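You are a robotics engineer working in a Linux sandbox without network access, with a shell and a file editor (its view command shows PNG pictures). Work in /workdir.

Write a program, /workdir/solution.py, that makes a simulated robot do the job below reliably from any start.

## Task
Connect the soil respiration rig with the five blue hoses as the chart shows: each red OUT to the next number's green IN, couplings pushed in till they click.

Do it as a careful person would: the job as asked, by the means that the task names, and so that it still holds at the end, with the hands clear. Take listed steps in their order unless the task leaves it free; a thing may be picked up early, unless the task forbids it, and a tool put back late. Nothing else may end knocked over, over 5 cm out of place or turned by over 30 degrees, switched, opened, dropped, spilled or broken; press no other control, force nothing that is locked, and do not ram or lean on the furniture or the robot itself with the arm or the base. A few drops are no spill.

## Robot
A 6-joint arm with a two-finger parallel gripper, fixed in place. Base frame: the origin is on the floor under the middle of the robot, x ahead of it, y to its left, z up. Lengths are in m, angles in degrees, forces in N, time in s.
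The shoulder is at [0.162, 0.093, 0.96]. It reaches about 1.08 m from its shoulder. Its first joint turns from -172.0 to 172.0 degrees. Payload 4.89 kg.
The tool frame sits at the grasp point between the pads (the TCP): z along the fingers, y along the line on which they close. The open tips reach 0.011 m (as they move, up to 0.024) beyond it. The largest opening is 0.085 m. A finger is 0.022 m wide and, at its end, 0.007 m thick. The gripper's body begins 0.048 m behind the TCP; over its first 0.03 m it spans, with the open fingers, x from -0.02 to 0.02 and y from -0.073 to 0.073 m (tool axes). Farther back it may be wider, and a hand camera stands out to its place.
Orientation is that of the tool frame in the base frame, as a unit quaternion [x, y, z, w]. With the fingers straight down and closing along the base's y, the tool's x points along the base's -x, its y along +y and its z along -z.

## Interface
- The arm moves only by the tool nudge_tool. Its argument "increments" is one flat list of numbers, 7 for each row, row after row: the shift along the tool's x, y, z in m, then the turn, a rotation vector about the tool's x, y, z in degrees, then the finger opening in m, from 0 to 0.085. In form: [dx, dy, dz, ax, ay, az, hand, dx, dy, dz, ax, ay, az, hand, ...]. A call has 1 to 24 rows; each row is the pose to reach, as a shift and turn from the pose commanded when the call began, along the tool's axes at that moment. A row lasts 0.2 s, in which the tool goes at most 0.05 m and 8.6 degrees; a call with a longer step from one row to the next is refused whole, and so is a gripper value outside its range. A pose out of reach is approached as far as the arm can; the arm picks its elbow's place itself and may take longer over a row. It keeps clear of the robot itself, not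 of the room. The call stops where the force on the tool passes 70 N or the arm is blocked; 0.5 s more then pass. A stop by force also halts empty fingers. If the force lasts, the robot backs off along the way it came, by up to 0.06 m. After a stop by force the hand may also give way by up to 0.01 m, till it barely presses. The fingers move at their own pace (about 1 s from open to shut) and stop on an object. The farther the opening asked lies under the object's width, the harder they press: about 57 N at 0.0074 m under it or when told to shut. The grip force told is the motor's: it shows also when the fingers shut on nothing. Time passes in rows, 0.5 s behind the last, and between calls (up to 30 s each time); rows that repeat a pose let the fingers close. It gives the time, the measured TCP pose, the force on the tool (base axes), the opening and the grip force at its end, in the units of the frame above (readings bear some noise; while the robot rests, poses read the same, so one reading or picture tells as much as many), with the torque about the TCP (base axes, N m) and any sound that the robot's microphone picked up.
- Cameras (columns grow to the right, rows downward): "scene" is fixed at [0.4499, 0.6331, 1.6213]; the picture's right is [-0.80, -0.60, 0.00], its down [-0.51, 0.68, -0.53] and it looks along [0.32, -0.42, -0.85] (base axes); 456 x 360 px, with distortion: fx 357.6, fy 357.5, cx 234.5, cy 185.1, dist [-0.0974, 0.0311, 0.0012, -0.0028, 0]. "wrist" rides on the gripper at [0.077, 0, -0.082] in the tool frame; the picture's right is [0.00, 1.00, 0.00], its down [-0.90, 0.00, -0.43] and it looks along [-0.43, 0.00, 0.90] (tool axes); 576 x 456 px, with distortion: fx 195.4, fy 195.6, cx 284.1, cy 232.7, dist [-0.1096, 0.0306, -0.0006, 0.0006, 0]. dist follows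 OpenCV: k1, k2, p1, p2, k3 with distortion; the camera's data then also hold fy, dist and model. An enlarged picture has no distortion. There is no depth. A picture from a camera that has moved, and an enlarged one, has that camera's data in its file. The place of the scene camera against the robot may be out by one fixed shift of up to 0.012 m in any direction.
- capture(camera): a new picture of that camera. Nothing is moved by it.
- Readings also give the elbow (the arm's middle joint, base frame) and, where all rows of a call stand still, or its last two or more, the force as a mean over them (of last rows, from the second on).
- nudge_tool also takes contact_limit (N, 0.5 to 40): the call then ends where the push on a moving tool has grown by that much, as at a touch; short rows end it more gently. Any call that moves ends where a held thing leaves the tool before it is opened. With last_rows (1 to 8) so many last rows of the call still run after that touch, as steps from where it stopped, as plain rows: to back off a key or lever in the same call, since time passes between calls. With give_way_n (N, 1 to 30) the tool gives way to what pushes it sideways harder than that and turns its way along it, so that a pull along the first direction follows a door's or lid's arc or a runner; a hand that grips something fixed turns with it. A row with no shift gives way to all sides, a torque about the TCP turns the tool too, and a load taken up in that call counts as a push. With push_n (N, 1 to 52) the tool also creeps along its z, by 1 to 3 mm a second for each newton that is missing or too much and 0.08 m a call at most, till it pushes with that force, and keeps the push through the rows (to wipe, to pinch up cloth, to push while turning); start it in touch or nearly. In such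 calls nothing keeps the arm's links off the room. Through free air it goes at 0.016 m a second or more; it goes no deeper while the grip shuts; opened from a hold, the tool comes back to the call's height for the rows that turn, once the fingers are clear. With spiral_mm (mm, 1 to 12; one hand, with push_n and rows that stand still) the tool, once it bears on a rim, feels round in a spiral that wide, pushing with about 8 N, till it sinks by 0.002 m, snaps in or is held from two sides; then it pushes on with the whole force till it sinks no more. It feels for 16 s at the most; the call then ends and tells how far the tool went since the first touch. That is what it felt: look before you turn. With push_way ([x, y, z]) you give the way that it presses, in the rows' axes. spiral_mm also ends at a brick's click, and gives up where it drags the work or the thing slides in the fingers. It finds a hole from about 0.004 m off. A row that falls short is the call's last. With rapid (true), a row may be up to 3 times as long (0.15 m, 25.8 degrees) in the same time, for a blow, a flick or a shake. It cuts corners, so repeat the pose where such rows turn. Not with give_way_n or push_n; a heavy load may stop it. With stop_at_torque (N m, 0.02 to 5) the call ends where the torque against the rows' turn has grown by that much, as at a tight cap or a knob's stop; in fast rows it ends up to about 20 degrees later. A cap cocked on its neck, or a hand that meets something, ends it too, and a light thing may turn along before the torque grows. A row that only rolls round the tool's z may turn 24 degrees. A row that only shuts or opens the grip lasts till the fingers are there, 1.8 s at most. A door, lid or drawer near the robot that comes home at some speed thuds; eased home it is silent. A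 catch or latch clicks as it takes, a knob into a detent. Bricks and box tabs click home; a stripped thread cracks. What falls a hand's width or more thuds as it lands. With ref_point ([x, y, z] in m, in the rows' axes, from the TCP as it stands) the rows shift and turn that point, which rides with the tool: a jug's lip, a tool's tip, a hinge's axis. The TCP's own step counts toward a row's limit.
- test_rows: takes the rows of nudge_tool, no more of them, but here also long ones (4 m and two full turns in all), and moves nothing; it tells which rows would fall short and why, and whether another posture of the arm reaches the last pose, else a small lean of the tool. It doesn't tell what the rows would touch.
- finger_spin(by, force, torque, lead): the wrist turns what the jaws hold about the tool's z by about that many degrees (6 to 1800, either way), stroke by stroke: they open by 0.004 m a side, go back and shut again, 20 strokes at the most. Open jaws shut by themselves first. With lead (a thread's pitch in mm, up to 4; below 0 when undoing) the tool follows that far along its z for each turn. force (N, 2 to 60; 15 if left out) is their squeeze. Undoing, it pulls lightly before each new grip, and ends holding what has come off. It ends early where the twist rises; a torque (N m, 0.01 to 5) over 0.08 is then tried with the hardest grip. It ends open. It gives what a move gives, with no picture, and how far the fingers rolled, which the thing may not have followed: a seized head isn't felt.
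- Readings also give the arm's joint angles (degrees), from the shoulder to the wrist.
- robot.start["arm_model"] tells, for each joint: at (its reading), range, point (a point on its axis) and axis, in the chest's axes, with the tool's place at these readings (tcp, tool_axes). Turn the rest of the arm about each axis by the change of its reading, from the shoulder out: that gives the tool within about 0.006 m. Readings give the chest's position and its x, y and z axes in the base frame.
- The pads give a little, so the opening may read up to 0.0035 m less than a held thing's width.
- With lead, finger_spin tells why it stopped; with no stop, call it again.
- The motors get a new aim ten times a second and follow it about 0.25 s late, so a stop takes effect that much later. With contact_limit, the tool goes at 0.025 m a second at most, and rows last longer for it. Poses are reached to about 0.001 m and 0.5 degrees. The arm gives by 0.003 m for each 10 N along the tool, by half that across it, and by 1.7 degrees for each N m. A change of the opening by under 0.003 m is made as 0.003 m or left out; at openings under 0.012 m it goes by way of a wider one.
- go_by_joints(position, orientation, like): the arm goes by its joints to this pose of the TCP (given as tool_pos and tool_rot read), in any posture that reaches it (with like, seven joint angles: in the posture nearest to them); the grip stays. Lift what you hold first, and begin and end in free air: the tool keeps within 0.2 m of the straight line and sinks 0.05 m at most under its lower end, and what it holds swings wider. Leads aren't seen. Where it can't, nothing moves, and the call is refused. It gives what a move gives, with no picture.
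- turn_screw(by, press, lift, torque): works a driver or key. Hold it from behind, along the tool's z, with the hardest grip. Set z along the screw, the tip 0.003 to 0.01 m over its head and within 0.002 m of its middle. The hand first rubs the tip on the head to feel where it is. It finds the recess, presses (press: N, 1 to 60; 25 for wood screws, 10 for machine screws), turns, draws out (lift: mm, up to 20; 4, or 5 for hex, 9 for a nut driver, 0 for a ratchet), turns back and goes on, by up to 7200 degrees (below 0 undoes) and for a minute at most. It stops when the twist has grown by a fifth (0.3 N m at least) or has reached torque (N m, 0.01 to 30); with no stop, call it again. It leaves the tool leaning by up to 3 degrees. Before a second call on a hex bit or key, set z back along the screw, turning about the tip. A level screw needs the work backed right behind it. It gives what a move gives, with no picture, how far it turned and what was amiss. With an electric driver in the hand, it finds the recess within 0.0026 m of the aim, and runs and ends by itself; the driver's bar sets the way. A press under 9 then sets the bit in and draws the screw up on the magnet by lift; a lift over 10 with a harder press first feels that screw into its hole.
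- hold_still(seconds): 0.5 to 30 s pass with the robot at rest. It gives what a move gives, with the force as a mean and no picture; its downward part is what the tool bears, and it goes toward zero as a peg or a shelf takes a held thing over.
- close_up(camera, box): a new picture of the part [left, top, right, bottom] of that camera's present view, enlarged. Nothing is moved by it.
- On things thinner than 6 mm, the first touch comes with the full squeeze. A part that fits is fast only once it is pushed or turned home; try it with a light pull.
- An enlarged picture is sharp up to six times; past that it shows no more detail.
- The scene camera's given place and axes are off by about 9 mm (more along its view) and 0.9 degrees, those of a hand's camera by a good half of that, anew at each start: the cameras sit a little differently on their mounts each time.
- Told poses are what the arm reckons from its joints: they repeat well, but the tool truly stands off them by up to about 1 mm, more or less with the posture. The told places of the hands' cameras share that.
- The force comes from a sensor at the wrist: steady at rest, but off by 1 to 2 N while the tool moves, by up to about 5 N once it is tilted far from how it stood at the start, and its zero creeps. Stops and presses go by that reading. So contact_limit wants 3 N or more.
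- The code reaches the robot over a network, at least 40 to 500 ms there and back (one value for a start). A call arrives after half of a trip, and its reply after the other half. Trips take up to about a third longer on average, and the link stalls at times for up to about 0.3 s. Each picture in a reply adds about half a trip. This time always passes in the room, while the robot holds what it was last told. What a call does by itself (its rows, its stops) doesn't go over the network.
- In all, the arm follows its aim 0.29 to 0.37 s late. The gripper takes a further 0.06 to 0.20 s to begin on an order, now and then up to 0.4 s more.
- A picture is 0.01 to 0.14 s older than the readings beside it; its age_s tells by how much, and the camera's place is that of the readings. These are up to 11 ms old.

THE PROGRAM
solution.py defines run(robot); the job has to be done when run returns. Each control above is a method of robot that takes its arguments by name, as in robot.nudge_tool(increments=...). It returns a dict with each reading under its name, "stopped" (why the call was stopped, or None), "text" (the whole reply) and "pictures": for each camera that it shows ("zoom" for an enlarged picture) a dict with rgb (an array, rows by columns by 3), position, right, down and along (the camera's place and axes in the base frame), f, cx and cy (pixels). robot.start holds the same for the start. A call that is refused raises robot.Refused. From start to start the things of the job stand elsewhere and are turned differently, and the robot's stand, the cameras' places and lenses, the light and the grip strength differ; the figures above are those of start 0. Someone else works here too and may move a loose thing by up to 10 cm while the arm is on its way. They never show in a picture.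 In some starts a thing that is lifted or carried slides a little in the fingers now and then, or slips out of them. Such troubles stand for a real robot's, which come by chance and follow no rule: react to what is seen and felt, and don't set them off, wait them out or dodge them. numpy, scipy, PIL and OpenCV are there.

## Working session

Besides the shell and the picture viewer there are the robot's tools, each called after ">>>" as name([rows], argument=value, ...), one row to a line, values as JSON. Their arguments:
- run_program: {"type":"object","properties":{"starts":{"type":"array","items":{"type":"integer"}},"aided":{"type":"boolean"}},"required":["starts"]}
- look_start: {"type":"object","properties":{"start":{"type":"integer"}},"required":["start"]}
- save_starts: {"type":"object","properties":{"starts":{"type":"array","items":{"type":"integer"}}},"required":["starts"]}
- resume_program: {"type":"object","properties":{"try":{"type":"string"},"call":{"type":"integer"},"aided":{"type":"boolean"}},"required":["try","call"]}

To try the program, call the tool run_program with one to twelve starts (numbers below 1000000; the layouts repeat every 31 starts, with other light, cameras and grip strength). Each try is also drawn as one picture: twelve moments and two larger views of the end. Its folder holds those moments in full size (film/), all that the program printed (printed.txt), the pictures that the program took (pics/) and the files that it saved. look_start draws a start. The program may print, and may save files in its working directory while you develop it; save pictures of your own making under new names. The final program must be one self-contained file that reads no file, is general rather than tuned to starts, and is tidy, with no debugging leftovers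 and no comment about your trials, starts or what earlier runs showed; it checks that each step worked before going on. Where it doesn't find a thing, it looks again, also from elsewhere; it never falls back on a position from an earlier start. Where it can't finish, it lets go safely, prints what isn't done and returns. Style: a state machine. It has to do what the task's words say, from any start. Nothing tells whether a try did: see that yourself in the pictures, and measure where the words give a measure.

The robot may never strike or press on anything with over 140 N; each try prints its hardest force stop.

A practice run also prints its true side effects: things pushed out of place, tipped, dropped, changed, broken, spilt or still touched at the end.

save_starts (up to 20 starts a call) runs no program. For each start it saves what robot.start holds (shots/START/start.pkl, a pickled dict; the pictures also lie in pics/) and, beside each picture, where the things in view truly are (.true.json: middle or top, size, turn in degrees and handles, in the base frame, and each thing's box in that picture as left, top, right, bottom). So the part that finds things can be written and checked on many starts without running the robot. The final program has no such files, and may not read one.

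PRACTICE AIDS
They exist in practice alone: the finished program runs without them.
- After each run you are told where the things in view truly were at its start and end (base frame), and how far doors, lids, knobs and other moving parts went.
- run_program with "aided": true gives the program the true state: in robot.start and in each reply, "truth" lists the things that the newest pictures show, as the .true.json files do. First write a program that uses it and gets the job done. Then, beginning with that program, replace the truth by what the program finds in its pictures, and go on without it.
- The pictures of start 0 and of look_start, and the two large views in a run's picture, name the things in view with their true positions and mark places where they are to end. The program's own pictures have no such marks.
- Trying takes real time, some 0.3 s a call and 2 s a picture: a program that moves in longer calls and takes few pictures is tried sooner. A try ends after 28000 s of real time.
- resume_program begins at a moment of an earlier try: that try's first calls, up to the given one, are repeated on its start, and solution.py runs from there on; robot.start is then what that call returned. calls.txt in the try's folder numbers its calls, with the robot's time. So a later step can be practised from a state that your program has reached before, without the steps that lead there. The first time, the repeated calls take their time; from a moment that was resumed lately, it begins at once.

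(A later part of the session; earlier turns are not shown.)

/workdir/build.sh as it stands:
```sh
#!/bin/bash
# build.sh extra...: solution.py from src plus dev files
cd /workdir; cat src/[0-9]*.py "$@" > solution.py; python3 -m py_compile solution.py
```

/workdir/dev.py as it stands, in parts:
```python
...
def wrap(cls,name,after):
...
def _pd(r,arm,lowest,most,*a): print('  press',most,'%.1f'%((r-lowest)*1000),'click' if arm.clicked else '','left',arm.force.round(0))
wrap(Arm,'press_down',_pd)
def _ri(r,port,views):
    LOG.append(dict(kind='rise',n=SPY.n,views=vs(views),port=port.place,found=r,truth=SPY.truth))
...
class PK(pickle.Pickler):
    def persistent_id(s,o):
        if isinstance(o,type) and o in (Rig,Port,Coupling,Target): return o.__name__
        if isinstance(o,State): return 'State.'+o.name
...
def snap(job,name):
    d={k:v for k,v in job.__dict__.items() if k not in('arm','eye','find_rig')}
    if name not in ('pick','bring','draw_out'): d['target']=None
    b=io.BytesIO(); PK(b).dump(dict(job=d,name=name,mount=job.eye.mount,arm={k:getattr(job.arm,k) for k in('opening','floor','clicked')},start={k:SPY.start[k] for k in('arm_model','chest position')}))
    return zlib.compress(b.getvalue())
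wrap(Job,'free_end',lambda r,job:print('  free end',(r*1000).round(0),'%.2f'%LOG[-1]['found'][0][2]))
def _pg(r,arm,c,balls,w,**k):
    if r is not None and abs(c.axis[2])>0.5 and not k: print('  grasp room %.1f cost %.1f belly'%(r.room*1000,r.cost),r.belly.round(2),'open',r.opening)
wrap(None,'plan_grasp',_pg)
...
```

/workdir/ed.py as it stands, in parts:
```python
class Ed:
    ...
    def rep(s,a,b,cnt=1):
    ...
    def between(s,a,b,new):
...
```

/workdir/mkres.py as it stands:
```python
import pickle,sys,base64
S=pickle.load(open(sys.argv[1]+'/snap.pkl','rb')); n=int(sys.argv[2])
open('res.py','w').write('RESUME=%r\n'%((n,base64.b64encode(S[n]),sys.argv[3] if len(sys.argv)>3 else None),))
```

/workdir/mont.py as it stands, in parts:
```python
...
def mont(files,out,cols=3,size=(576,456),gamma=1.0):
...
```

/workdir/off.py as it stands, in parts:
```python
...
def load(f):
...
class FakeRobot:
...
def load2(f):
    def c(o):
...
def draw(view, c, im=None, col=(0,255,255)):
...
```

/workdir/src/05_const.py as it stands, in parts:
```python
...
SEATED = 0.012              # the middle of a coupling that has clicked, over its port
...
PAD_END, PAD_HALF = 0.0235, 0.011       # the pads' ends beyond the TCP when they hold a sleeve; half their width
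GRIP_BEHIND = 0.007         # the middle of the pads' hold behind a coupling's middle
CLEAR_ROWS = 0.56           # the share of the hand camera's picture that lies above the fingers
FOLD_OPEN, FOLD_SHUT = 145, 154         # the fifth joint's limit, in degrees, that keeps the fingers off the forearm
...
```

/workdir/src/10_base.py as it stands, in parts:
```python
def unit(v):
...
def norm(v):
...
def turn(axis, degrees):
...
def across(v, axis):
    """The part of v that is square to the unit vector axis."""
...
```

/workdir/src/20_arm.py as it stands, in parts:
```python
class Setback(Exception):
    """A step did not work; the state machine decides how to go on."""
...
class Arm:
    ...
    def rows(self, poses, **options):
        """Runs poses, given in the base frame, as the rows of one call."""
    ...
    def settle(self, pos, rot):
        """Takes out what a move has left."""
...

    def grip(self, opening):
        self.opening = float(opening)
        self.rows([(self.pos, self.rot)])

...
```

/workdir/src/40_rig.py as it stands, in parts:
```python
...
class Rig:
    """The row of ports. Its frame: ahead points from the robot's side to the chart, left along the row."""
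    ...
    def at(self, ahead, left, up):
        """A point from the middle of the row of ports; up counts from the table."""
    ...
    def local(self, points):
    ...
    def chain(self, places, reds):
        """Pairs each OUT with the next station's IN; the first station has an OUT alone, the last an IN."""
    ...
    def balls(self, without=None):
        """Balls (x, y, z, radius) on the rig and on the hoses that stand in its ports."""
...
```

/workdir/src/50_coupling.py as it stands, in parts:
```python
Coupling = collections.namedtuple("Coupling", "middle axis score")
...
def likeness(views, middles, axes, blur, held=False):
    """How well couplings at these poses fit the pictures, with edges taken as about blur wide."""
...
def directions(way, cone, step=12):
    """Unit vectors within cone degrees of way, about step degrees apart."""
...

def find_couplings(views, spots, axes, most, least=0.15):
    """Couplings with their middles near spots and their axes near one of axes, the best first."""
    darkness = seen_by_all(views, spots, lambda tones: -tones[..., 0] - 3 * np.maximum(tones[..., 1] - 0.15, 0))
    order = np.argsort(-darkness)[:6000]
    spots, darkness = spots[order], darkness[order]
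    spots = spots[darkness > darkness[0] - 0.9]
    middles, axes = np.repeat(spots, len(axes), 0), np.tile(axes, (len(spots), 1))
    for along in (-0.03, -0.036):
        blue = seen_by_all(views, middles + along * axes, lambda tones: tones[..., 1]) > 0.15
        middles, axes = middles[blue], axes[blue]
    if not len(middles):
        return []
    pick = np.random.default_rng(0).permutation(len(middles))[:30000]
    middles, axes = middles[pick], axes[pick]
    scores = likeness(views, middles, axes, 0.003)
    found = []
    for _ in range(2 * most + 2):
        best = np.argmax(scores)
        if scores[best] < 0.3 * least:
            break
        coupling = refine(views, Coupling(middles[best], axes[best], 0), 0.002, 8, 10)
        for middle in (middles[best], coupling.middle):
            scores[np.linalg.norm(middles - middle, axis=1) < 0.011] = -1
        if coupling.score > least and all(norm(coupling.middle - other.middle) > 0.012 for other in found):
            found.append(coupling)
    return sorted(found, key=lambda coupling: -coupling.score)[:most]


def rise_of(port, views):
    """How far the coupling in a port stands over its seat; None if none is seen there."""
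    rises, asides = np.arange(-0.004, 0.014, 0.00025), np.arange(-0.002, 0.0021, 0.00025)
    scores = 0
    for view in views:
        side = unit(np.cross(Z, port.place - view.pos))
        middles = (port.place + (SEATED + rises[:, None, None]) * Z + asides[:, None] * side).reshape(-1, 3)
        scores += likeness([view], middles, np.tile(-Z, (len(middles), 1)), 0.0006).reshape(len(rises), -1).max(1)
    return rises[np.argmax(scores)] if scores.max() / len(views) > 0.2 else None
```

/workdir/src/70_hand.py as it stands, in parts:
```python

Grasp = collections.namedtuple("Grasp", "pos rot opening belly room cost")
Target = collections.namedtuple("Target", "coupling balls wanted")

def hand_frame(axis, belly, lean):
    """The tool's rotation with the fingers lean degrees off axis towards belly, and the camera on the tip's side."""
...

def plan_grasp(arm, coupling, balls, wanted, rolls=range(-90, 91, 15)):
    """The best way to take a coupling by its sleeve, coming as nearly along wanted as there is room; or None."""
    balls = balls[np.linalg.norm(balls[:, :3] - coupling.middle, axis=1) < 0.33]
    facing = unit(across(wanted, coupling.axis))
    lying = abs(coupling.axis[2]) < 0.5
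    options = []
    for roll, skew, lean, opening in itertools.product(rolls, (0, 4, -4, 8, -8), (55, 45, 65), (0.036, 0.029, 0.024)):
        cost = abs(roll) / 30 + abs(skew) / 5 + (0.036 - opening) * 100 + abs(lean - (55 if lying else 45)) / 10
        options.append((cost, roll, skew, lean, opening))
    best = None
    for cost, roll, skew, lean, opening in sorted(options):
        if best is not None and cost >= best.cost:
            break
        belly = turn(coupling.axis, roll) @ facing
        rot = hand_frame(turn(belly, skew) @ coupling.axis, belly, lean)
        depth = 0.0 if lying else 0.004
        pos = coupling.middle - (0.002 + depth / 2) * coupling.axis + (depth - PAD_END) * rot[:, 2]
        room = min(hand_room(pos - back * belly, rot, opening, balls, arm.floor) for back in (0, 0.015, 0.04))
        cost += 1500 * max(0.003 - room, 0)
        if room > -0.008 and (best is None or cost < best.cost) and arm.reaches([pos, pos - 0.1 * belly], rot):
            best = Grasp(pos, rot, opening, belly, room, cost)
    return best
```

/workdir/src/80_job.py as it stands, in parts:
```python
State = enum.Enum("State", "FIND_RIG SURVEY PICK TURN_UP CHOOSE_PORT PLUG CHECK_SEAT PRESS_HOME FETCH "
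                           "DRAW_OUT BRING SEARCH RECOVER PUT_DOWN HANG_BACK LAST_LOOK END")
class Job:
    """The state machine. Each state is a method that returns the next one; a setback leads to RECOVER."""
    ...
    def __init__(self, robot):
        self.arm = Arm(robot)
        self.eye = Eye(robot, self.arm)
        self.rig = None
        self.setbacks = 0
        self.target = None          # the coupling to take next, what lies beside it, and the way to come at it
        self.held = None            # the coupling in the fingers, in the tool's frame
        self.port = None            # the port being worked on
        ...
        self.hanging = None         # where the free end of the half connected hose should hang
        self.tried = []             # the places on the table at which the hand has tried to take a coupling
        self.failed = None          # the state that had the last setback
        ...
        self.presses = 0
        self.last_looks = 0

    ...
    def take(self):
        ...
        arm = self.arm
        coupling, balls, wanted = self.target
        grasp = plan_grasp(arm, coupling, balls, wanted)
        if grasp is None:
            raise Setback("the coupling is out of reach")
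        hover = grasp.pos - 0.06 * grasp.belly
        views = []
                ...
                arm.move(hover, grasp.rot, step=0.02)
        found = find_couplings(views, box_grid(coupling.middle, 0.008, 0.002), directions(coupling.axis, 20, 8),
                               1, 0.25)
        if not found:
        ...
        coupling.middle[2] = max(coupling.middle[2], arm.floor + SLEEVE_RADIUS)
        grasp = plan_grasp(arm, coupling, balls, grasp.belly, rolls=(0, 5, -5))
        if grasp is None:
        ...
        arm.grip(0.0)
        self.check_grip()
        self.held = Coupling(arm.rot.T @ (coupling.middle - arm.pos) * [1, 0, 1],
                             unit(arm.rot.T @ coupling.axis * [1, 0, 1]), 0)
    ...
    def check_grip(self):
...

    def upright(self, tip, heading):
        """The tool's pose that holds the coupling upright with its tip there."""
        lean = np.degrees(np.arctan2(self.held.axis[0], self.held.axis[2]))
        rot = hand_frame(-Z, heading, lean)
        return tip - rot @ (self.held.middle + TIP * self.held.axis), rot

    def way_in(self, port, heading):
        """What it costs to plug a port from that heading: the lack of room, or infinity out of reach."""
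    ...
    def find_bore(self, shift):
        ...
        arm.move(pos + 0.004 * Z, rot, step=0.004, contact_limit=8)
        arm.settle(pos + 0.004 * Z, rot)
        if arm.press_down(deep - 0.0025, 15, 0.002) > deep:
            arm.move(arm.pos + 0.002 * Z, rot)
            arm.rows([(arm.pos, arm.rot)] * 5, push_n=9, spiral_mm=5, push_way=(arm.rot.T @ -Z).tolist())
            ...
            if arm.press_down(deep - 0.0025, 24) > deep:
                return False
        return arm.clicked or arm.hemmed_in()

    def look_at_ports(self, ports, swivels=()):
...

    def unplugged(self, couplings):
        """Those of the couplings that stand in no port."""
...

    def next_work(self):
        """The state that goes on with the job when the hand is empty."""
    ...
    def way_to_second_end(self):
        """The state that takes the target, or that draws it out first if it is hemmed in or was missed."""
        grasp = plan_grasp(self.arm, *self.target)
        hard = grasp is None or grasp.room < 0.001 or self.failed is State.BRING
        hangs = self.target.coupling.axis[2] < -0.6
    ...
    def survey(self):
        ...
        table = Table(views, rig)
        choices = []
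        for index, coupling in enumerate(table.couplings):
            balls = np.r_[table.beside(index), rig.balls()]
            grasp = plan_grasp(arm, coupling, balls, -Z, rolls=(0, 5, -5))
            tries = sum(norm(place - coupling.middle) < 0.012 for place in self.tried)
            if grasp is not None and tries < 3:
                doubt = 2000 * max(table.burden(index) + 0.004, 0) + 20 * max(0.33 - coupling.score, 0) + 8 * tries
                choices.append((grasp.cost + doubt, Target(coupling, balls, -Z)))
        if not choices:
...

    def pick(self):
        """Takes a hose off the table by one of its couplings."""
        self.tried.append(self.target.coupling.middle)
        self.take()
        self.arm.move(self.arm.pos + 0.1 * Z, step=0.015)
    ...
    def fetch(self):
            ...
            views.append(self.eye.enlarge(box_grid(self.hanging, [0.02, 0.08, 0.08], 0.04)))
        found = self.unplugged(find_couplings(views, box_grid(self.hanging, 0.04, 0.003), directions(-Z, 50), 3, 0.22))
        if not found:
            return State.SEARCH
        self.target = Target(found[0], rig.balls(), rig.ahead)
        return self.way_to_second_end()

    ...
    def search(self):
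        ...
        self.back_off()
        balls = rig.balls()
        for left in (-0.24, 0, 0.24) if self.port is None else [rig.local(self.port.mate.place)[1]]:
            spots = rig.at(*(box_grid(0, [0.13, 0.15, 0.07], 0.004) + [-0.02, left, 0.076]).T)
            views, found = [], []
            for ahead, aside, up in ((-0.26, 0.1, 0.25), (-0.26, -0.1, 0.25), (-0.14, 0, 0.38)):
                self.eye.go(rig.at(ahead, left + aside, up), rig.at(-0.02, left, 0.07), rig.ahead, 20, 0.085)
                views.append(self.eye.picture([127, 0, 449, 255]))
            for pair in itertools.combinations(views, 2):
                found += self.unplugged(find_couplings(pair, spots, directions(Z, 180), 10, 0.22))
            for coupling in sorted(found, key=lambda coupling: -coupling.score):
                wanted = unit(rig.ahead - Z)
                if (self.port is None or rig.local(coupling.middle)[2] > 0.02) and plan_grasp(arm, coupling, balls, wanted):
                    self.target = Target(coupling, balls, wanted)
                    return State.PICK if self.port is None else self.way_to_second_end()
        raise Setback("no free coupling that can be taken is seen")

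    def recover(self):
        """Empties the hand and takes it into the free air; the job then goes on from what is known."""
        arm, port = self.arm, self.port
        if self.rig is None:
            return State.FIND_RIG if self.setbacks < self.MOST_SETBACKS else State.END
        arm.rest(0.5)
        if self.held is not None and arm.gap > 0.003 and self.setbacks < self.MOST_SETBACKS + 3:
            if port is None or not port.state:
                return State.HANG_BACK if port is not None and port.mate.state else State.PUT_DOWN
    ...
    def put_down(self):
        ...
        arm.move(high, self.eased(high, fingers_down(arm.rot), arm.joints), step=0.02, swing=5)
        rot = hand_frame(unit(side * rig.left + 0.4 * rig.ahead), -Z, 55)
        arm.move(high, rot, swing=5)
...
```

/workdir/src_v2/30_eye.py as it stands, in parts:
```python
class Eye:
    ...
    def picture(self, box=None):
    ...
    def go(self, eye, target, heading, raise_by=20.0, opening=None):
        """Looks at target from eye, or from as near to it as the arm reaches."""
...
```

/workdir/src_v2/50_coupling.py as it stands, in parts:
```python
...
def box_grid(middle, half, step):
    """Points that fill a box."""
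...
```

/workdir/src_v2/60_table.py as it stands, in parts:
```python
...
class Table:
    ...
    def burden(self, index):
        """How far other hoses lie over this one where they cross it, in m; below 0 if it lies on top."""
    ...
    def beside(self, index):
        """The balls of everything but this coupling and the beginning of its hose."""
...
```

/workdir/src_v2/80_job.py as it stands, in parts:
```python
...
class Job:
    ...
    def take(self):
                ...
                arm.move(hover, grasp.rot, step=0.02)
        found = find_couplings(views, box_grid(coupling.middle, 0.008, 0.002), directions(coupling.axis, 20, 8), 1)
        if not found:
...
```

```bash
cd /workdir && cat > e1.py <<'EOF'
from ed import Ed
with Ed('src/50_coupling.py') as e:
    e.rep('def find_couplings(views, spots, axes, most, least=0.15):','def find_couplings(views, spots, axes, most, least=0.24):')
    e.rep('scores[best] < 0.3 * least','scores[best] < 0.045')
    e.s=e.s[:e.s.index('def rise_of')]+'''def rise_of(port, views):
    """How far the coupling in a port stands over its seat; None if none is seen there."""
    rises = np.arange(-0.004, 0.014, 0.00025)
    rise, aside, tilt = np.array(list(itertools.product(
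        rises, np.arange(-0.002, 0.0021, 0.00025), np.radians(np.arange(-9, 10, 3))))).T[..., None]
    scores = 0
    for view in views:
        side = unit(np.cross(Z, port.place - view.pos))
        upwards = np.cos(tilt) * Z + np.sin(tilt) * side
        middles = port.place + (SEATED + rise) * upwards + aside * side
        scores += likeness([view], middles, -upwards, 0.0006).reshape(len(rises), -1).max(1)
    return rises[np.argmax(scores)] if scores.max() / len(views) > 0.22 else None
'''
with Ed('src/70_hand.py') as e:
    e.rep('"pos rot opening belly room cost"','"pos rot opening belly lean room cost"')
    e.rep('def plan_grasp(arm, coupling, balls, wanted, rolls=range(-90, 91, 15)):','def plan_grasp(arm, coupling, balls, wanted, rolls=range(-90, 91, 15), leans=PLUG_LEANS):')
    e.rep('(55, 45, 65), (0.036','leans, (0.036')
    e.rep('depth = 0.0 if lying else 0.004','depth = max(0.006 - PAD_HALF * abs(np.cos(np.radians(lean))), 0) if lying else 0.004')
    e.rep('Grasp(pos, rot, opening, belly, room, cost)','Grasp(pos, rot, opening, belly, lean, room, cost)')
    e.rep('"coupling balls wanted")','"coupling balls grasp")')
with Ed('src/05_const.py') as e:
    e.rep('''CLEAR_ROWS =''','''PLUG_LEANS = (55, 45, 65)   # degrees between the fingers and a coupling's axis with which it can be plugged
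STEEP_LEANS = (90, 110)     # and those with which it can only be laid elsewhere
CLEAR_ROWS =''')
with Ed('src/20_arm.py') as e:
    e.rep('''    def grip(self, opening):''','''    def give_way(self, idle):
        """Yields to what pushes the hand sideways, beyond the force idle."""
        self.rows([(self.pos + 0.0004 * across(self.force - idle, Z), self.rot)] * 3)

    def grip(self, opening):''')
with Ed('src/80_job.py') as e:
    e.rep('''        coupling, balls, wanted = self.target
        grasp = plan_grasp(arm, coupling, balls, wanted)
        if grasp is None:
            raise Setback("the coupling is out of reach")
''','''        coupling, balls, grasp = self.target
        self.tried.append(coupling.middle)
        if grasp is None:
            raise Setback("the coupling is out of reach")
''')
    e.rep('''directions(coupling.axis, 20, 8),
                               1, 0.25)''','''directions(coupling.axis, 20, 8), 1)''')
    e.rep('grasp = plan_grasp(arm, coupling, balls, grasp.belly, rolls=(0, 5, -5))','grasp = plan_grasp(arm, coupling, balls, grasp.belly, (0, 5, -5), [grasp.lean])')
    e.rep('''        self.tried.append(self.target.coupling.middle)
''','')
    e.rep("self.tried = []             # the places on the table at which","self.tried = []             # the places at which")
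    e.rep('''        self.check_grip()
        return State.TURN_UP''','''        self.check_grip()
        return State.TURN_UP if self.target.grasp.lean in PLUG_LEANS else State.PUT_DOWN''')
    e.between('''        choices = []
        for index, coupling in enumerate(table.couplings):''','''    def pick(self)''','''        choices = []
        for index, coupling in enumerate(table.couplings):
            target, cost = self.loose_target(coupling, np.r_[table.beside(index), rig.balls()], -Z, (0, 5, -5))
            choices.append((cost + 2000 * max(table.burden(index) + 0.004, 0), target))
        cost, self.target = min(choices, key=lambda choice: choice[0], default=(np.inf, None))
        return State.PICK if np.isfinite(cost) else State.SEARCH

''')
    e.between('''    def unplugged(self''','''    def next_work''','''    def unplugged(self, views, couplings):
        """Those of the couplings that some view shows apart from all that stand in ports."""
        seats = np.reshape([port.place + SEATED * Z for port in self.rig.ports if port.state], (-1, 3))
        return [coupling for coupling in couplings
                if any(np.all(np.linalg.norm(across(seats - view.pos, unit(coupling.middle - view.pos)), axis=1) > 0.012)
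                       for view in views)]

    def loose_target(self, coupling, balls, wanted, rolls=range(-90, 91, 15)):
        """A way to take a coupling and its cost, which grows with a poor fit and with each try at that place."""
        tries = sum(norm(place - coupling.middle) < 0.015 for place in self.tried)
        doubt = 20 * max(0.33 - coupling.score, 0) + 8 * tries if tries < 3 else np.inf
        for leans, detour in ((PLUG_LEANS, 0), (STEEP_LEANS, 10)):
            grasp = plan_grasp(self.arm, coupling, balls, wanted, rolls, leans)
            if grasp is not None:
                return Target(coupling, balls, grasp), grasp.cost + detour + doubt
        return None, np.inf

''')
    e.rep('''        grasp = plan_grasp(self.arm, *self.target)
''','''        grasp = self.target.grasp
''')
    e.rep('''        found = self.unplugged(find_couplings(views, box_grid(self.hanging, 0.04, 0.003), directions(-Z, 50), 3, 0.22))
''','''        found = self.unplugged(views, find_couplings(views, box_grid(self.hanging, 0.04, 0.003), directions(-Z, 50), 3))
''')
    e.rep('''        self.target = Target(found[0], rig.balls(), rig.ahead)
''','''        self.target = Target(found[0], rig.balls(), plan_grasp(arm, found[0], rig.balls(), rig.ahead))
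''')
    e.between('''        balls = rig.balls()
        for left in (-0.24''','''    def recover''','''        found = []
        for left in (-0.24, 0, 0.24) if self.port is None else [rig.local(self.port.mate.place)[1]]:
            spots = rig.at(*(box_grid(0, [0.13, 0.15, 0.07], 0.004) + [-0.02, left, 0.076]).T)
            views = []
            for ahead, aside, up in ((-0.26, 0.1, 0.25), (-0.26, -0.1, 0.25), (-0.14, 0, 0.38)):
                self.eye.go(rig.at(ahead, left + aside, up), rig.at(-0.02, left, 0.07), rig.ahead, 20, 0.085)
                views.append(self.eye.picture([127, 0, 449, 255]))
            for pair in itertools.combinations(views, 2):
                for middle, axis, _ in self.unplugged(pair, find_couplings(pair, spots, directions(Z, 180), 10)):
                    found.append(Coupling(middle, axis, likeness(views, middle[None], axis[None], 0.001)[0]))
        if self.port is not None:
            found = [coupling for coupling in found if rig.local(coupling.middle)[2] > 0.02]
        choices = [self.loose_target(coupling, rig.balls(), unit(rig.ahead - Z))
                   for coupling in sorted(found, key=lambda coupling: -coupling.score)[:8]]
        self.target, cost = min(choices, key=lambda choice: choice[1] - 40 * choice[0].coupling.score
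                                if choice[0] else np.inf, default=(None, np.inf))
        if not np.isfinite(cost):
            raise Setback("no free coupling that can be taken is seen")
        return State.PICK if self.port is None else self.way_to_second_end()

''')
    e.rep('''        self.target, cost = min(choices, key=lambda choice: choice[1] - 40 * choice[0].coupling.score
                                if choice[0] else np.inf, default=(None, np.inf))
''','''        self.target, cost = min(choices, key=lambda choice: choice[1], default=(None, np.inf))
''')
    e.rep("doubt = 20 * max(0.33 - coupling.score, 0)","doubt = 80 * max(0.36 - coupling.score, 0)")
    e.rep('''            choices.append((cost + 2000 * max(table.burden(index) + 0.004, 0), target))
        cost, self.target = min(choices, key=lambda choice: choice[0], default=(np.inf, None))''','''            choices.append((target, cost + 2000 * max(table.burden(index) + 0.004, 0)))
        self.target, cost = min(choices, key=lambda choice: choice[1], default=(None, np.inf))''')
    e.rep('''        lean = np.degrees(np.arctan2(self.held.axis[0], self.held.axis[2]))
        rot = hand_frame(-Z, heading, lean)
''','''        rot = hand_frame(-Z, heading, self.lean())
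''')
    e.rep('''    def upright(self, tip, heading):''','''    def lean(self):
        """The angle between the fingers and the held coupling's axis."""
        return np.degrees(np.arctan2(self.held.axis[0], self.held.axis[2]))

    def upright(self, tip, heading):''')
    e.rep("0.4 * rig.ahead), -Z, 55)","0.4 * rig.ahead), -Z, np.clip(self.lean(), 55, 100))")
    e.rep('''        arm.settle(pos + 0.004 * Z, rot)
''','''        arm.settle(pos + 0.004 * Z, rot)
        idle = arm.force
''')
    e.rep('''                return False
        return arm.clicked''','''                return False
        arm.give_way(idle)
        return arm.clicked''')
with Ed('dev.py') as e:
    e.rep("def _pg(r,arm,c,balls,w,**k):\n    if r is not None and abs(c.axis[2])>0.5 and not k:","def _pg(r,arm,c,balls,w,*a,**k):\n    if r is not None and abs(c.axis[2])>0.5 and not a:")
    e.rep("(Rig,Port,Coupling,Target)","(Rig,Port,Coupling,Target,Grasp)")
    e.rep("""    if name not in ('pick','bring','draw_out'): d['target']=None""","""    d['target']=None""")
    e.rep("wrap(Arm,'press_down',_pd)","wrap(Arm,'press_down',_pd)\nwrap(Arm,'give_way',lambda r,arm,idle:print('  eased to',(arm.force-idle).round(1)))")
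EOF
python3 e1.py && ./build.sh dev.py && cat > t13.py <<'EOF'
from off import *
R=[]
class P: pass
for d in sorted(glob.glob('runs/030*')+glob.glob('runs/032*')):
    L=load2(d+'/d.pkl')
    for l in L:
        if l['kind']!='rise': continue
        T=[t for t in (l['truth'] or []) if t['name']=='hose coupling' and norm(t['centre']-l['port'])<0.04]
        p=P(); p.place=l['port']; sc=[]
        import builtins
        def lk(*a,_l=likeness,**k):
            r=_l(*a,**k); sc.append(r.max()); return r
        old=likeness; likeness=lk; r=rise_of(p,l['views']); likeness=old
        R.append((len(l['views']),T[0]['centre'][2] if T else 0,np.nan if l['found'] is None else l['found']*1000,np.nan if r is None else r*1000,np.mean(sc)))
R=np.array(R)
for n in (1,2):
    for z in np.unique(R[:,1]):
        r=R[(R[:,0]==n)&(R[:,1]==z)]
        if len(r): print(n,z,len(r),'old',r[:,2].min().round(1),r[:,2].max().round(1),'new',r[:,3].min().round(1),r[:,3].max().round(1),'score',r[:,4].min().round(2),r[:,4].max().round(2))
EOF
python3 t13.py
```

```text
1 0.859 91 old -0.5 1.3 new -0.5 1.3 score nan nan
1 0.86 3 old -0.5 1.3 new -0.5 1.3 score nan nan
2 0.0 1 old nan nan new nan nan score nan nan
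2 0.859 78 old -0.5 0.8 new -0.5 0.8 score nan nan
2 0.86 2 old 1.0 1.3 new 1.0 1.3 score nan nan
2 0.862 1 old 3.8 3.8 new 3.8 3.8 score nan nan
2 0.863 4 old 4.0 4.0 new 4.0 4.0 score nan nan
2 0.866 1 old nan nan new 8.5 8.5 score nan nan
numpy/_core/fromnumeric.py:3860: RuntimeWarning: Mean of empty slice.
  return _methods._mean(a, axis=axis, dtype=dtype,
numpy/_core/_methods.py:144: RuntimeWarning: invalid value encountered in scalar divide
  ret = ret.dtype.type(ret / rcount)
```

```bash
cd /workdir && python3 mkres.py runs/032_start49 428 && ./build.sh dev.py res.py
```

```text
(no output)
```

>>> resume_program(try="032_start49", call=428, aided=true)

```text
start 49: the program ran to its end; ended at 1141 s after 403 calls; force stops 0; side effects: none; picture: runs/033_start49/film.png
truly, at the start (base frame, m): air hose middle [0.649, 0.441, 0.744]; hose coupling middle [0.754, 0.436, 0.748], turned -113.0 degrees; hose coupling middle [0.726, 0.37, 0.748], turned -113.0 degrees; air hose middle [0.678, 0.296, 0.744]; hose coupling middle [0.783, 0.293, 0.748], turned -112.0 degrees; hose coupling middle [0.756, 0.226, 0.748], turned -112.0 degrees; air hose middle [0.735, 0.178, 0.744]; hose coupling middle [0.836, 0.214, 0.748], turned -94.0 degrees; hose coupling middle [0.831, 0.142, 0.748], turned -94.0 degrees; air hose middle [0.679, -0.069, 0.744]; hose coupling middle [0.732, 0.021, 0.748], turned -50.0 degrees; hose coupling middle [0.778, -0.034, 0.748], turned -50.0 degrees; air hose middle [0.699, -0.18, 0.744]; hose coupling middle [0.785, -0.12, 0.748], turned -75.0 degrees; hose coupling middle [0.804, -0.19, 0.748], turned -75.0 degrees
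truly, at the end (base frame, m): air hose middle [0.908, 0.17, 0.955]; hose coupling middle [0.91, 0.111, 0.859], turned 46.0 degrees; hose coupling middle [0.91, 0.229, 0.859], turned 66.0 degrees; air hose middle [0.914, 0.011, 0.955]; hose coupling middle [0.91, -0.047, 0.859], turned 72.0 degrees; hose coupling middle [0.91, 0.071, 0.859], turned 64.0 degrees; air hose middle [0.912, 0.254, 0.955]; hose coupling middle [0.91, 0.189, 0.859], turned 114.0 degrees; hose coupling middle [0.91, 0.307, 0.859], turned 142.0 degrees; air hose middle [0.912, -0.071, 0.954]; hose coupling middle [0.91, -0.124, 0.859], turned 24.0 degrees; hose coupling middle [0.91, -0.008, 0.859], turned 50.0 degrees; air hose middle [0.914, 0.388, 0.957]; hose coupling middle [0.91, 0.347, 0.859], turned 129.0 degrees; hose coupling middle [0.91, 0.425, 0.859], turned 116.0 degrees; soil respiration rig middle [0.93, 0.15, 0.793], turned -90.0 degrees
spirals 1 presses 2 home 10
```

```bash
cd /workdir && cut -c1-110 $(ls -d runs/03*_start49 | tail -1)/log.txt | grep -v "rise 2.*0.859\|grasp room" | head -70; python3 mkres.py runs/032_start40 611 && ./build.sh dev.py res.py
```

```text
CHECK_SEAT call 429 t 0
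  rise 2 IN 3 8.5 [0.866]
PRESS_HOME call 434 t 608
  press 52 7.8  left [-11.  -1.   1.]
CHECK_SEAT call 454 t 637
  rise 2 IN 3 5.5 [0.863]
PRESS_HOME call 459 t 642
  press 52 8.1 click left [-5.  3.  1.]
CHECK_SEAT call 475 t 667
  rise 1 IN 3 1.0 [0.859]
FETCH call 476 t 667
BRING call 482 t 674
  close 0.60 [0.893 0.249 0.794] [ 0.4 -0.5 -0.3] t13/15
PLUG call 496 t 693
  held 0.38 moved [-0.4 -0.  -0.4] lean 45 err [ 1.  -1.5  0.3] t0/1
  press 15 0.2  left [-5.  1.  2.]
  eased to [-0.4 -0.6  0.4]
  wiggle True [-5.3  5.6  1.6]
  press 46 4.3 click left [-2.  4.  2.]
CHECK_SEAT call 528 t 730
  rise 1 OUT 2 0.3 [0.859]
SURVEY call 529 t 730
  table 4 burden [-8, -2, -8, 2]
PICK call 542 t 741
  close 0.48 [0.757 0.225 0.748] [ 1.4 -1.1 -0.2] t91/90
TURN_UP call 556 t 769
  held 0.46 moved [-1.2  0.  -0.9] lean 55 err [ 0.2 -0.9  0.6] t0/1
CHOOSE_PORT call 562 t 783
  free end [  9. -56. -66.] 0.40
PLUG call 571 t 794
  held 0.43 moved [ 0. -0.  0.] lean 55 err [ 1.5 -0.7 -0.1] t0/3
  press 15 5.8  left [-1.  4.  4.]
  spiral [-0.0012, -0.001, -0.0069]  it sank and bears again, or call 586
  press 24 -0.2  left [-2.  4.  0.]
  eased to [-0.2 -0.   0.8]
  wiggle True [-6.4  6.8  1.5]
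  press 46 2.5 click left [-3.  4.  1.]
CHECK_SEAT call 603 t 839
  rise 1 OUT 4 1.0 [0.859]
FETCH call 604 t 839
BRING call 610 t 848
  close 0.63 [0.89  0.019 0.801] [ 1.5 -0.6 -0.2] t15/16
PLUG call 624 t 869
  held 0.37 moved [ 0.  0. -0.] lean 45 err [ 1.7 -1.1 -0.4] t0/2
  press 15 -1.0  left [-4.  3.  1.]
  eased to [-0.4 -0.9  0. ]
  wiggle True [-4.5  5.9  1.7]
  press 46 4.1 click left [-0.  4.  4.]
CHECK_SEAT call 654 t 904
  rise 1 IN 5 -0.2 [0.859]
SURVEY call 655 t 904
  table 2 burden [-2, 2]
PICK call 668 t 915
  close 0.43 [0.747 0.356 0.747] [ 2.1 -0.1 -1.2] t85/88
PUT_DOWN call 680 t 940
RECOVER call 689 t 960
SURVEY call 691 t 962
  table 2 burden [-8, -8]
PICK call 703 t 974
  close 0.48 [ 0.796 -0.     0.747] [ 1.5 -1.2 -1.1] t90/90
TURN_UP call 716 t 1000
  held 0.51 moved [-0.8  0.  -0.6] lean 55 err [ 1.3 -0.8 -0.4] t0/1
CHOOSE_PORT call 722 t 1013
  free end [  8. -55. -65.] 0.38
PLUG call 731 t 1024
  held 0.44 moved [ 0. -0.  0.] lean 55 err [ 1.5 -0.  -0. ] t0/1
  press 15 -0.5  left [-3.  4.  2.]
  eased to [-0.1 -0.1  0.8]
  wiggle True [-8.3  6.1  0.9]
  press 46 2.9 click left [-0.  5.  3.]
```

>>> resume_program(try="032_start40", call=611, aided=true)

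```text
start 40: the program ran to its end; ended at 1506 s after 352 calls; force stops 0; side effects: none; picture: runs/034_start40/film.png
truly, at the start (base frame, m): air hose middle [0.646, 0.435, 0.744]; hose coupling middle [0.751, 0.438, 0.748], turned -108.0 degrees; hose coupling middle [0.729, 0.37, 0.748], turned -108.0 degrees; air hose middle [0.729, 0.218, 0.744]; hose coupling middle [0.821, 0.268, 0.748], turned -82.0 degrees; hose coupling middle [0.831, 0.197, 0.748], turned -82.0 degrees; air hose middle [0.715, 0.1, 0.744]; hose coupling middle [0.807, 0.15, 0.748], turned -82.0 degrees; hose coupling middle [0.818, 0.079, 0.748], turned -82.0 degrees; air hose middle [0.709, -0.011, 0.744]; hose coupling middle [0.812, 0.007, 0.748], turned -100.0 degrees; hose coupling middle [0.8, -0.064, 0.748], turned -100.0 degrees; air hose middle [0.676, -0.11, 0.744]; hose coupling middle [0.781, -0.116, 0.748], turned -113.0 degrees; hose coupling middle [0.753, -0.182, 0.748], turned -113.0 degrees
truly, at the end (base frame, m): air hose middle [0.914, -0.118, 0.955]; hose coupling middle [0.91, -0.175, 0.859], turned 64.0 degrees; hose coupling middle [0.91, -0.058, 0.859], turned 53.0 degrees; air hose middle [0.915, -0.04, 0.955]; hose coupling middle [0.91, -0.097, 0.859], turned 61.0 degrees; hose coupling middle [0.91, 0.02, 0.859], turned 39.0 degrees; air hose middle [0.914, 0.337, 0.957]; hose coupling middle [0.91, 0.297, 0.859], turned 124.0 degrees; air hose middle [0.914, 0.199, 0.955]; hose coupling middle [0.91, 0.139, 0.859], turned 103.0 degrees; hose coupling middle [0.91, 0.257, 0.859], turned 123.0 degrees; air hose middle [0.914, 0.118, 0.955]; hose coupling middle [0.91, 0.061, 0.859], turned 55.0 degrees; hose coupling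 middle [0.91, 0.178, 0.859], turned 48.0 degrees; soil respiration rig middle [0.93, 0.1, 0.793], turned -90.0 degrees; hose chart middle [1.149, 0.061, 0.873], turned -100.0 degrees
DRAW_OUT: the fingers met something on their way
BRING: the fingers met something on their way
CHECK_SEAT: no coupling stands in OUT 2
spirals 3 presses 0 home 10
```

```bash
cd /workdir && cut -c1-110 $(ls -d runs/03*_start40 | tail -1)/log.txt | grep -v "rise 2.*0.859\|grasp room" | head -50
```

```text
SURVEY call 612 t 0
  table 2 burden [0, 0]
PICK call 625 t 954
  close 0.48 [ 0.738 -0.132  0.748] [ 1.4 -1.7  0. ] t89/89
PUT_DOWN call 637 t 984
RECOVER call 647 t 1007
SURVEY call 649 t 1010
  table 2 burden [-8, -8]
PICK call 661 t 1023
  close 0.46 [0.795 0.247 0.748] [ 0.7 -1.2  0.4] t91/90
TURN_UP call 675 t 1049
  held 0.55 moved [ 0.4 -0.   0.3] lean 55 err [-0.3  0.4 -0. ] t0/1
CHOOSE_PORT call 681 t 1063
  free end [  7.  54. -64.] 0.48
PLUG call 690 t 1075
  held 0.49 moved [ 0.  0. -0.] lean 55 err [ 0.5  0.6 -0.1] t0/1
  press 15 5.4  left [0. 0. 3.]
  spiral [0.0023, 0.0005, -0.0025]  call 705
  press 24 -1.8  left [ 3. -4.  9.]
  eased to [-0.8 -1.8  7.5]
  wiggle True [-7.1  4.7 -0.9]
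  press 46 -0.5 click left [-4. -4. 12.]
CHECK_SEAT call 725 t 1137
  rise 1 IN 3 0.3 [0.859]
FETCH call 726 t 1137
DRAW_OUT call 732 t 1145
DRAW_OUT: the fingers met something on their way
RECOVER call 739 t 1160
FETCH call 741 t 1163
BRING call 746 t 1170
  close 0.66 [0.905 0.194 0.795] [ 1.5 -0.8  0.7] t15/17
BRING: the fingers met something on their way
RECOVER call 758 t 1189
FETCH call 760 t 1192
DRAW_OUT call 765 t 1199
FETCH call 777 t 1226
BRING call 782 t 1233
  close 0.63 [0.898 0.194 0.794] [ 1.1 -0.1 -0.1] t14/17
PLUG call 797 t 1260
  held 0.38 moved [0.4 0.  0.4] lean 45 err [1.6 0.1 1.5] t0/15
  press 15 6.6  left [-1.  0.  3.]
  spiral [-0.0063, 0.0, -0.0072]  it sank and bears again, or call 812
  press 24 -0.6  left [-1. -0.  3.]
  eased to [-0.4 -0.2  0. ]
  wiggle False [-0.3  0.9 -0.6]
  held 0.36 moved [ 0. -0.  0.] lean 45 err [1.6 0.1 1.2] t0/17
  press 15 -0.7  left [-7. -0.  3.]
  eased to [-0.4 -0.   0.9]
  wiggle False [-0.6  0.4  0.1]
  held 0.35 moved [ 0. -0. -0.] lean 45 err [1.9 0.3 1.5] t0/17
```

```bash
cd /workdir && cut -c1-110 runs/034_start40/log.txt | grep -v "rise 2.*0.859" | sed -n 55,95p; cat > t14.py <<'EOF'
from off import *
import sys
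def curve(l):
    view=l['views'][0]; old=Coupling(*l['old']); R=l['rot']
    axis,side=R@old.axis,R[:,1]; pivot=l['pos']+R@old.middle-GRIP_BEHIND*axis
    tl=np.arange(-30,31,3)
    along,aside,tilt=np.array(list(itertools.product(GRIP_BEHIND+np.arange(-0.016,0.0161,0.0005),np.arange(-0.002,0.0021,0.0005),tl))).T[...,None]
    axes=Rotation.from_rotvec(tilt*side,degrees=True).apply(axis); middles=pivot+along*axes
    sc=sum(likeness([view],middles+aside*side,axes,b,True) for b in (0.0004,0.0008))/2
    return tl,sc.reshape(-1,len(tl)).max(0),axis
if __name__=='__main__':
    L=load2(sys.argv[1]+'/d.pkl'); ims=[]
    for l in L:
        if l['kind']=='held':
            tl,sc,axis=curve(l); c=Coupling(*l['found'])
            t=min([t for t in l['truth'] if t['name']=='hose coupling'],key=lambda t:norm(t['centre']-c.middle))
            print(l['n'],t['tilt'],(sc*100).round().astype(int))
            ims.append(np.ascontiguousarray(draw(l['views'][0],c)[::-1,::-1]))
    print(t); mont(ims[:6],'pics/m.png',3,(576,456))
EOF
python3 t14.py runs/034_start40
```

```text
  wiggle False [-0.6  0.4  0.1]
  held 0.35 moved [ 0. -0. -0.] lean 45 err [1.9 0.3 1.5] t0/17
  press 15 6.2  left [-0.  0.  4.]
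  spiral [0.0035, 0.0012, -0.0032]  it sank and bears again, or call 853
  press 24 1.8  left [-2.  1.  6.]
  eased to [-1.1 -1.5  1.2]
  wiggle True [-5.7  5.8  0.3]
  press 46 11.8  left [-8. -2.  6.]
CHECK_SEAT call 879 t 1381
  rise 2 OUT 2 None [0.863]
CHECK_SEAT: no coupling stands in OUT 2
RECOVER call 884 t 1387
FETCH call 886 t 1389
SEARCH call 891 t 1397
BRING call 898 t 1405
  close 0.60 [0.9   0.262 0.864] [ 1.  -1.3  0.7] t24/23
PLUG call 913 t 1438
  held 0.36 moved [0.4 0.  0.4] lean 45 err [ 2.8  0.2 -0.1] t0/3
  press 15 0.6  left [1. 2. 4.]
  eased to [0.6 0.1 1.6]
  wiggle True [-6.8  4.4  0.6]
  press 46 2.1 click left [1. 1. 5.]
CHECK_SEAT call 946 t 1481
  rise 1 OUT 2 -0.2 [0.859]
LAST_LOOK call 947 t 1481
681 1 [30 33 34 40 45 50 51 54 55 52 55 54 49 43 39 40 37 36 34 32 29]
693 1 [29 30 33 37 42 44 47 47 51 52 49 48 44 38 37 35 33 31 30 29 27]
800 15 [24 25 26 27 27 32 33 36 36 36 38 38 38 41 41 47 42 31 31 30 28]
822 17 [24 24 26 26 27 29 31 32 32 34 36 38 37 39 39 45 41 34 27 29 29]
841 17 [22 23 25 26 27 30 32 33 33 34 35 37 37 38 38 44 39 34 27 29 27]
916 3 [26 23 27 27 28 29 30 35 36 36 36 33 31 27 25 22 20 20 21 21 21]
{'name': 'hose coupling', 'centre': [0.908, 0.256, 0.906], 'size': [0.016, 0.016, 0.049], 'yaw': 122.0, 'tilt': 3, 'foot_top_z': [0.881, 0.931]}
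```

View /workdir/pics/m.png

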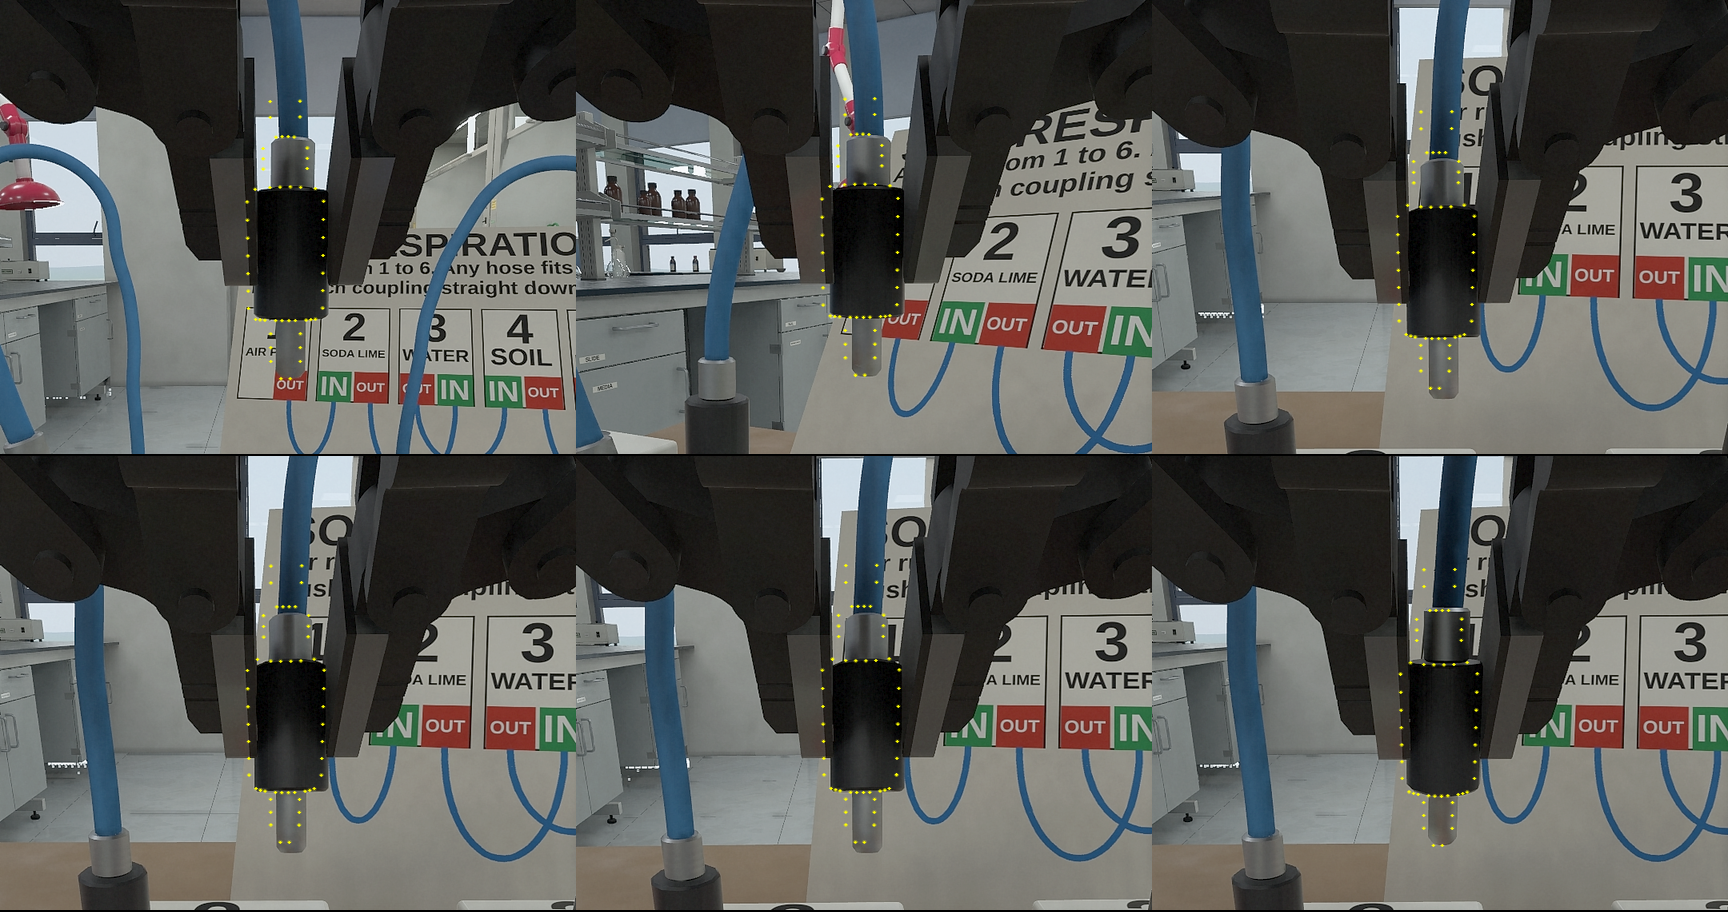

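```bash
cd /workdir && nproc && cat > t15.py <<'EOF'
from t14 import *
from multiprocessing import Pool
def job(d):
    out=[]
    for l in load2(d+'/d.pkl'):
        if l['kind']!='held': continue
        c=Coupling(*l['found']); T=[t for t in (l['truth'] or []) if t['name']=='hose coupling']
        if not T: continue
        t=min(T,key=lambda t:norm(t['centre']-c.middle))
        if norm(t['centre']-c.middle)>0.02: continue
        tl,sc,axis=curve(l); out.append((d,l['n'],t['tilt'],sc,np.degrees(np.arctan2(l['old'][1][0],l['old'][1][2]))))
    return out
if __name__=='__main__':
    with Pool(4) as p: R=sum(p.map(job,sorted(glob.glob('runs/026*')+glob.glob('runs/029*')+glob.glob('runs/03[0234]*'))),[])
    pickle.dump(R,open('held.pkl','wb'))
EOF
time python3 t15.py && python3 - <<'EOF'
import pickle,numpy as np
R=pickle.load(open('/workdir/held.pkl','rb')); tl=np.arange(-30,31,3)
near=np.abs(tl)<=3; far=np.abs(tl)>=9
for lean in (45,55):
    r=[x for x in R if x[2]<=4 and abs(x[4]-lean)<3]
    m=np.array([x[3][far].max()-x[3][near].max() for x in r]); b=np.array([tl[x[3].argmax()] for x in r])
    print(lean,len(r),'margin pct',np.percentile(m,[50,90,99,100]).round(3),'best tilt',dict(zip(*[a.tolist() for a in np.unique(b,return_counts=True)])))
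for x in R:
    if x[2]>4 or x[3][far].max()-x[3][near].max()>0.01: print(x[0][5:],x[1],'true',x[2],'lean %.0f'%x[4],'best',tl[x[3].argmax()],'margin %.3f'%(x[3][far].max()-x[3][near].max()))
EOF
```

```text
2
45 110 margin pct [-0.019 -0.001  0.019  0.021] best tilt {-12: 1, -9: 4, -6: 8, -3: 31, 0: 41, 3: 12, 6: 11, 9: 2}
55 212 margin pct [-0.029  0.002  0.022  0.027] best tilt {-12: 1, -9: 6, -6: 47, -3: 60, 0: 69, 3: 28, 9: 1}
026_start0 656 true 7 lean 55 best 6 margin -0.018
026_start0 663 true 7 lean 55 best 3 margin -0.075
026_start1 66 true 15 lean 55 best 21 margin 0.070
026_start1 73 true 6 lean 76 best -6 margin -0.004
026_start2 476 true 5 lean 55 best -3 margin -0.008
026_start5 191 true 1 lean 55 best -6 margin 0.015
026_start5 556 true 1 lean 55 best -9 margin 0.023
026_start6 244 true 2 lean 55 best -9 margin 0.015
026_start6 357 true 2 lean 55 best -6 margin 0.017
029_start11 201 true 5 lean 55 best -6 margin 0.012
029_start11 212 true 5 lean 55 best -9 margin 0.044
029_start4 379 true 3 lean 45 best -6 margin 0.019
029_start4 622 true 1 lean 45 best 9 margin 0.010
029_start7 65 true 1 lean 55 best -9 margin 0.015
029_start7 77 true 1 lean 55 best -6 margin 0.022
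029_start7 557 true 1 lean 55 best -6 margin 0.012
030_start15 65 true 1 lean 55 best -9 margin 0.017
030_start16 199 true 1 lean 55 best 9 margin 0.027
030_start18 604 true 4 lean 45 best -9 margin 0.015
030_start19 151 true 0 lean 45 best 6 margin 0.021
030_start19 222 true 3 lean 55 best -6 margin 0.021
032_start35 414 true 0 lean 55 best -6 margin 0.013
032_start35 533 true 3 lean 55 best -12 margin 0.017
034_start40 800 true 15 lean 45 best 15 margin 0.089
034_start40 822 true 17 lean 45 best 15 margin 0.064
034_start40 841 true 17 lean 45 best 15 margin 0.067
real	1m25.669s
user	2m11.844s
sys	0m34.350s
```

```bash
cd /workdir && cat > t16.py <<'EOF'
from off import *
job=Job(FakeRobot(0)); job.arm.floor=0.74
a=turn(Y,55)@Z
job.held=Coupling(np.array([0,0,PAD_END])+0.002*a,a,0)
ys=np.array([275,197,157,79,39,-39,-79,-157,-197,-275])/1000
for x,y in ((0.76,0.1),(0.76,0.3),(0.81,0.15),(0.81,0.3),(0.86,0.2),(0.91,0.1),(0.91,0.2),(0.91,0.3)):
    P=np.c_[np.full(10,x),y+ys,np.full(10,0.847)]
    rig=job.rig=Rig(P); rig.chain(P,[True,False,True,True,False,False,True,True,False,False])
    s=''
    for link in rig.links:
        for p in rig.ports: p.state=None if p in link else 'home'
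        for side in (1,-1):
            p=sorted(link,key=lambda p:side*p.place@rig.left)[0]
            c=[(job.way_in(p,turn(Z,side*sw)@rig.ahead),sw) for sw in (45,38,32,26)]
            b=min(c,key=lambda c:c[0]+(45-c[1])/5)
            s+=' %s%+d:%d(%.0f|%.0f)'%(p.name.replace(' ',''),side,b[1],b[0],c[0][0])
    print(x,y,s)
EOF
python3 t16.py; python3 t7.py runs/034_start40 730 800 4
```

```text
0.76 0.1  IN2+1:26(9|25) OUT1-1:45(0|0) IN3+1:26(10|23) OUT2-1:26(10|27) IN4+1:26(9|25) OUT3-1:26(10|23) IN5+1:26(10|23) OUT4-1:26(9|25) IN6+1:45(0|0) OUT5-1:26(10|23)
0.76 0.3  IN2+1:26(9|25) OUT1-1:38(0|inf) IN3+1:26(10|23) OUT2-1:26(10|27) IN4+1:26(9|25) OUT3-1:26(10|23) IN5+1:26(10|23) OUT4-1:26(9|25) IN6+1:45(0|0) OUT5-1:26(10|23)
0.81 0.15  IN2+1:26(9|25) OUT1-1:45(0|0) IN3+1:26(10|23) OUT2-1:26(10|27) IN4+1:26(9|25) OUT3-1:26(10|23) IN5+1:26(10|23) OUT4-1:26(9|25) IN6+1:45(0|0) OUT5-1:26(10|23)
0.81 0.3  IN2+1:26(9|25) OUT1-1:32(0|inf) IN3+1:26(10|23) OUT2-1:26(10|27) IN4+1:26(9|25) OUT3-1:26(10|23) IN5+1:26(10|23) OUT4-1:26(9|25) IN6+1:45(0|0) OUT5-1:26(10|23)
0.86 0.2  IN2+1:26(9|25) OUT1-1:45(0|0) IN3+1:26(10|23) OUT2-1:26(10|27) IN4+1:26(9|25) OUT3-1:26(10|23) IN5+1:26(10|23) OUT4-1:26(9|25) IN6+1:45(0|0) OUT5-1:26(10|23)
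0.91 0.1  IN2+1:26(9|25) OUT1-1:45(0|0) IN3+1:26(10|23) OUT2-1:26(10|27) IN4+1:26(9|25) OUT3-1:26(10|23) IN5+1:26(10|23) OUT4-1:26(9|25) IN6+1:45(0|0) OUT5-1:26(10|23)
0.91 0.2  IN2+1:26(9|25) OUT1-1:32(0|inf) IN3+1:26(10|23) OUT2-1:26(10|27) IN4+1:26(9|25) OUT3-1:26(10|23) IN5+1:26(10|23) OUT4-1:26(9|25) IN6+1:45(0|0) OUT5-1:26(10|23)
0.91 0.3  IN2+1:26(9|25) OUT1-1:45(inf|inf) IN3+1:26(10|23) OUT2-1:26(10|inf) IN4+1:26(9|25) OUT3-1:26(10|23) IN5+1:26(10|23) OUT4-1:26(9|25) IN6+1:45(0|0) OUT5-1:26(10|23)
13
```

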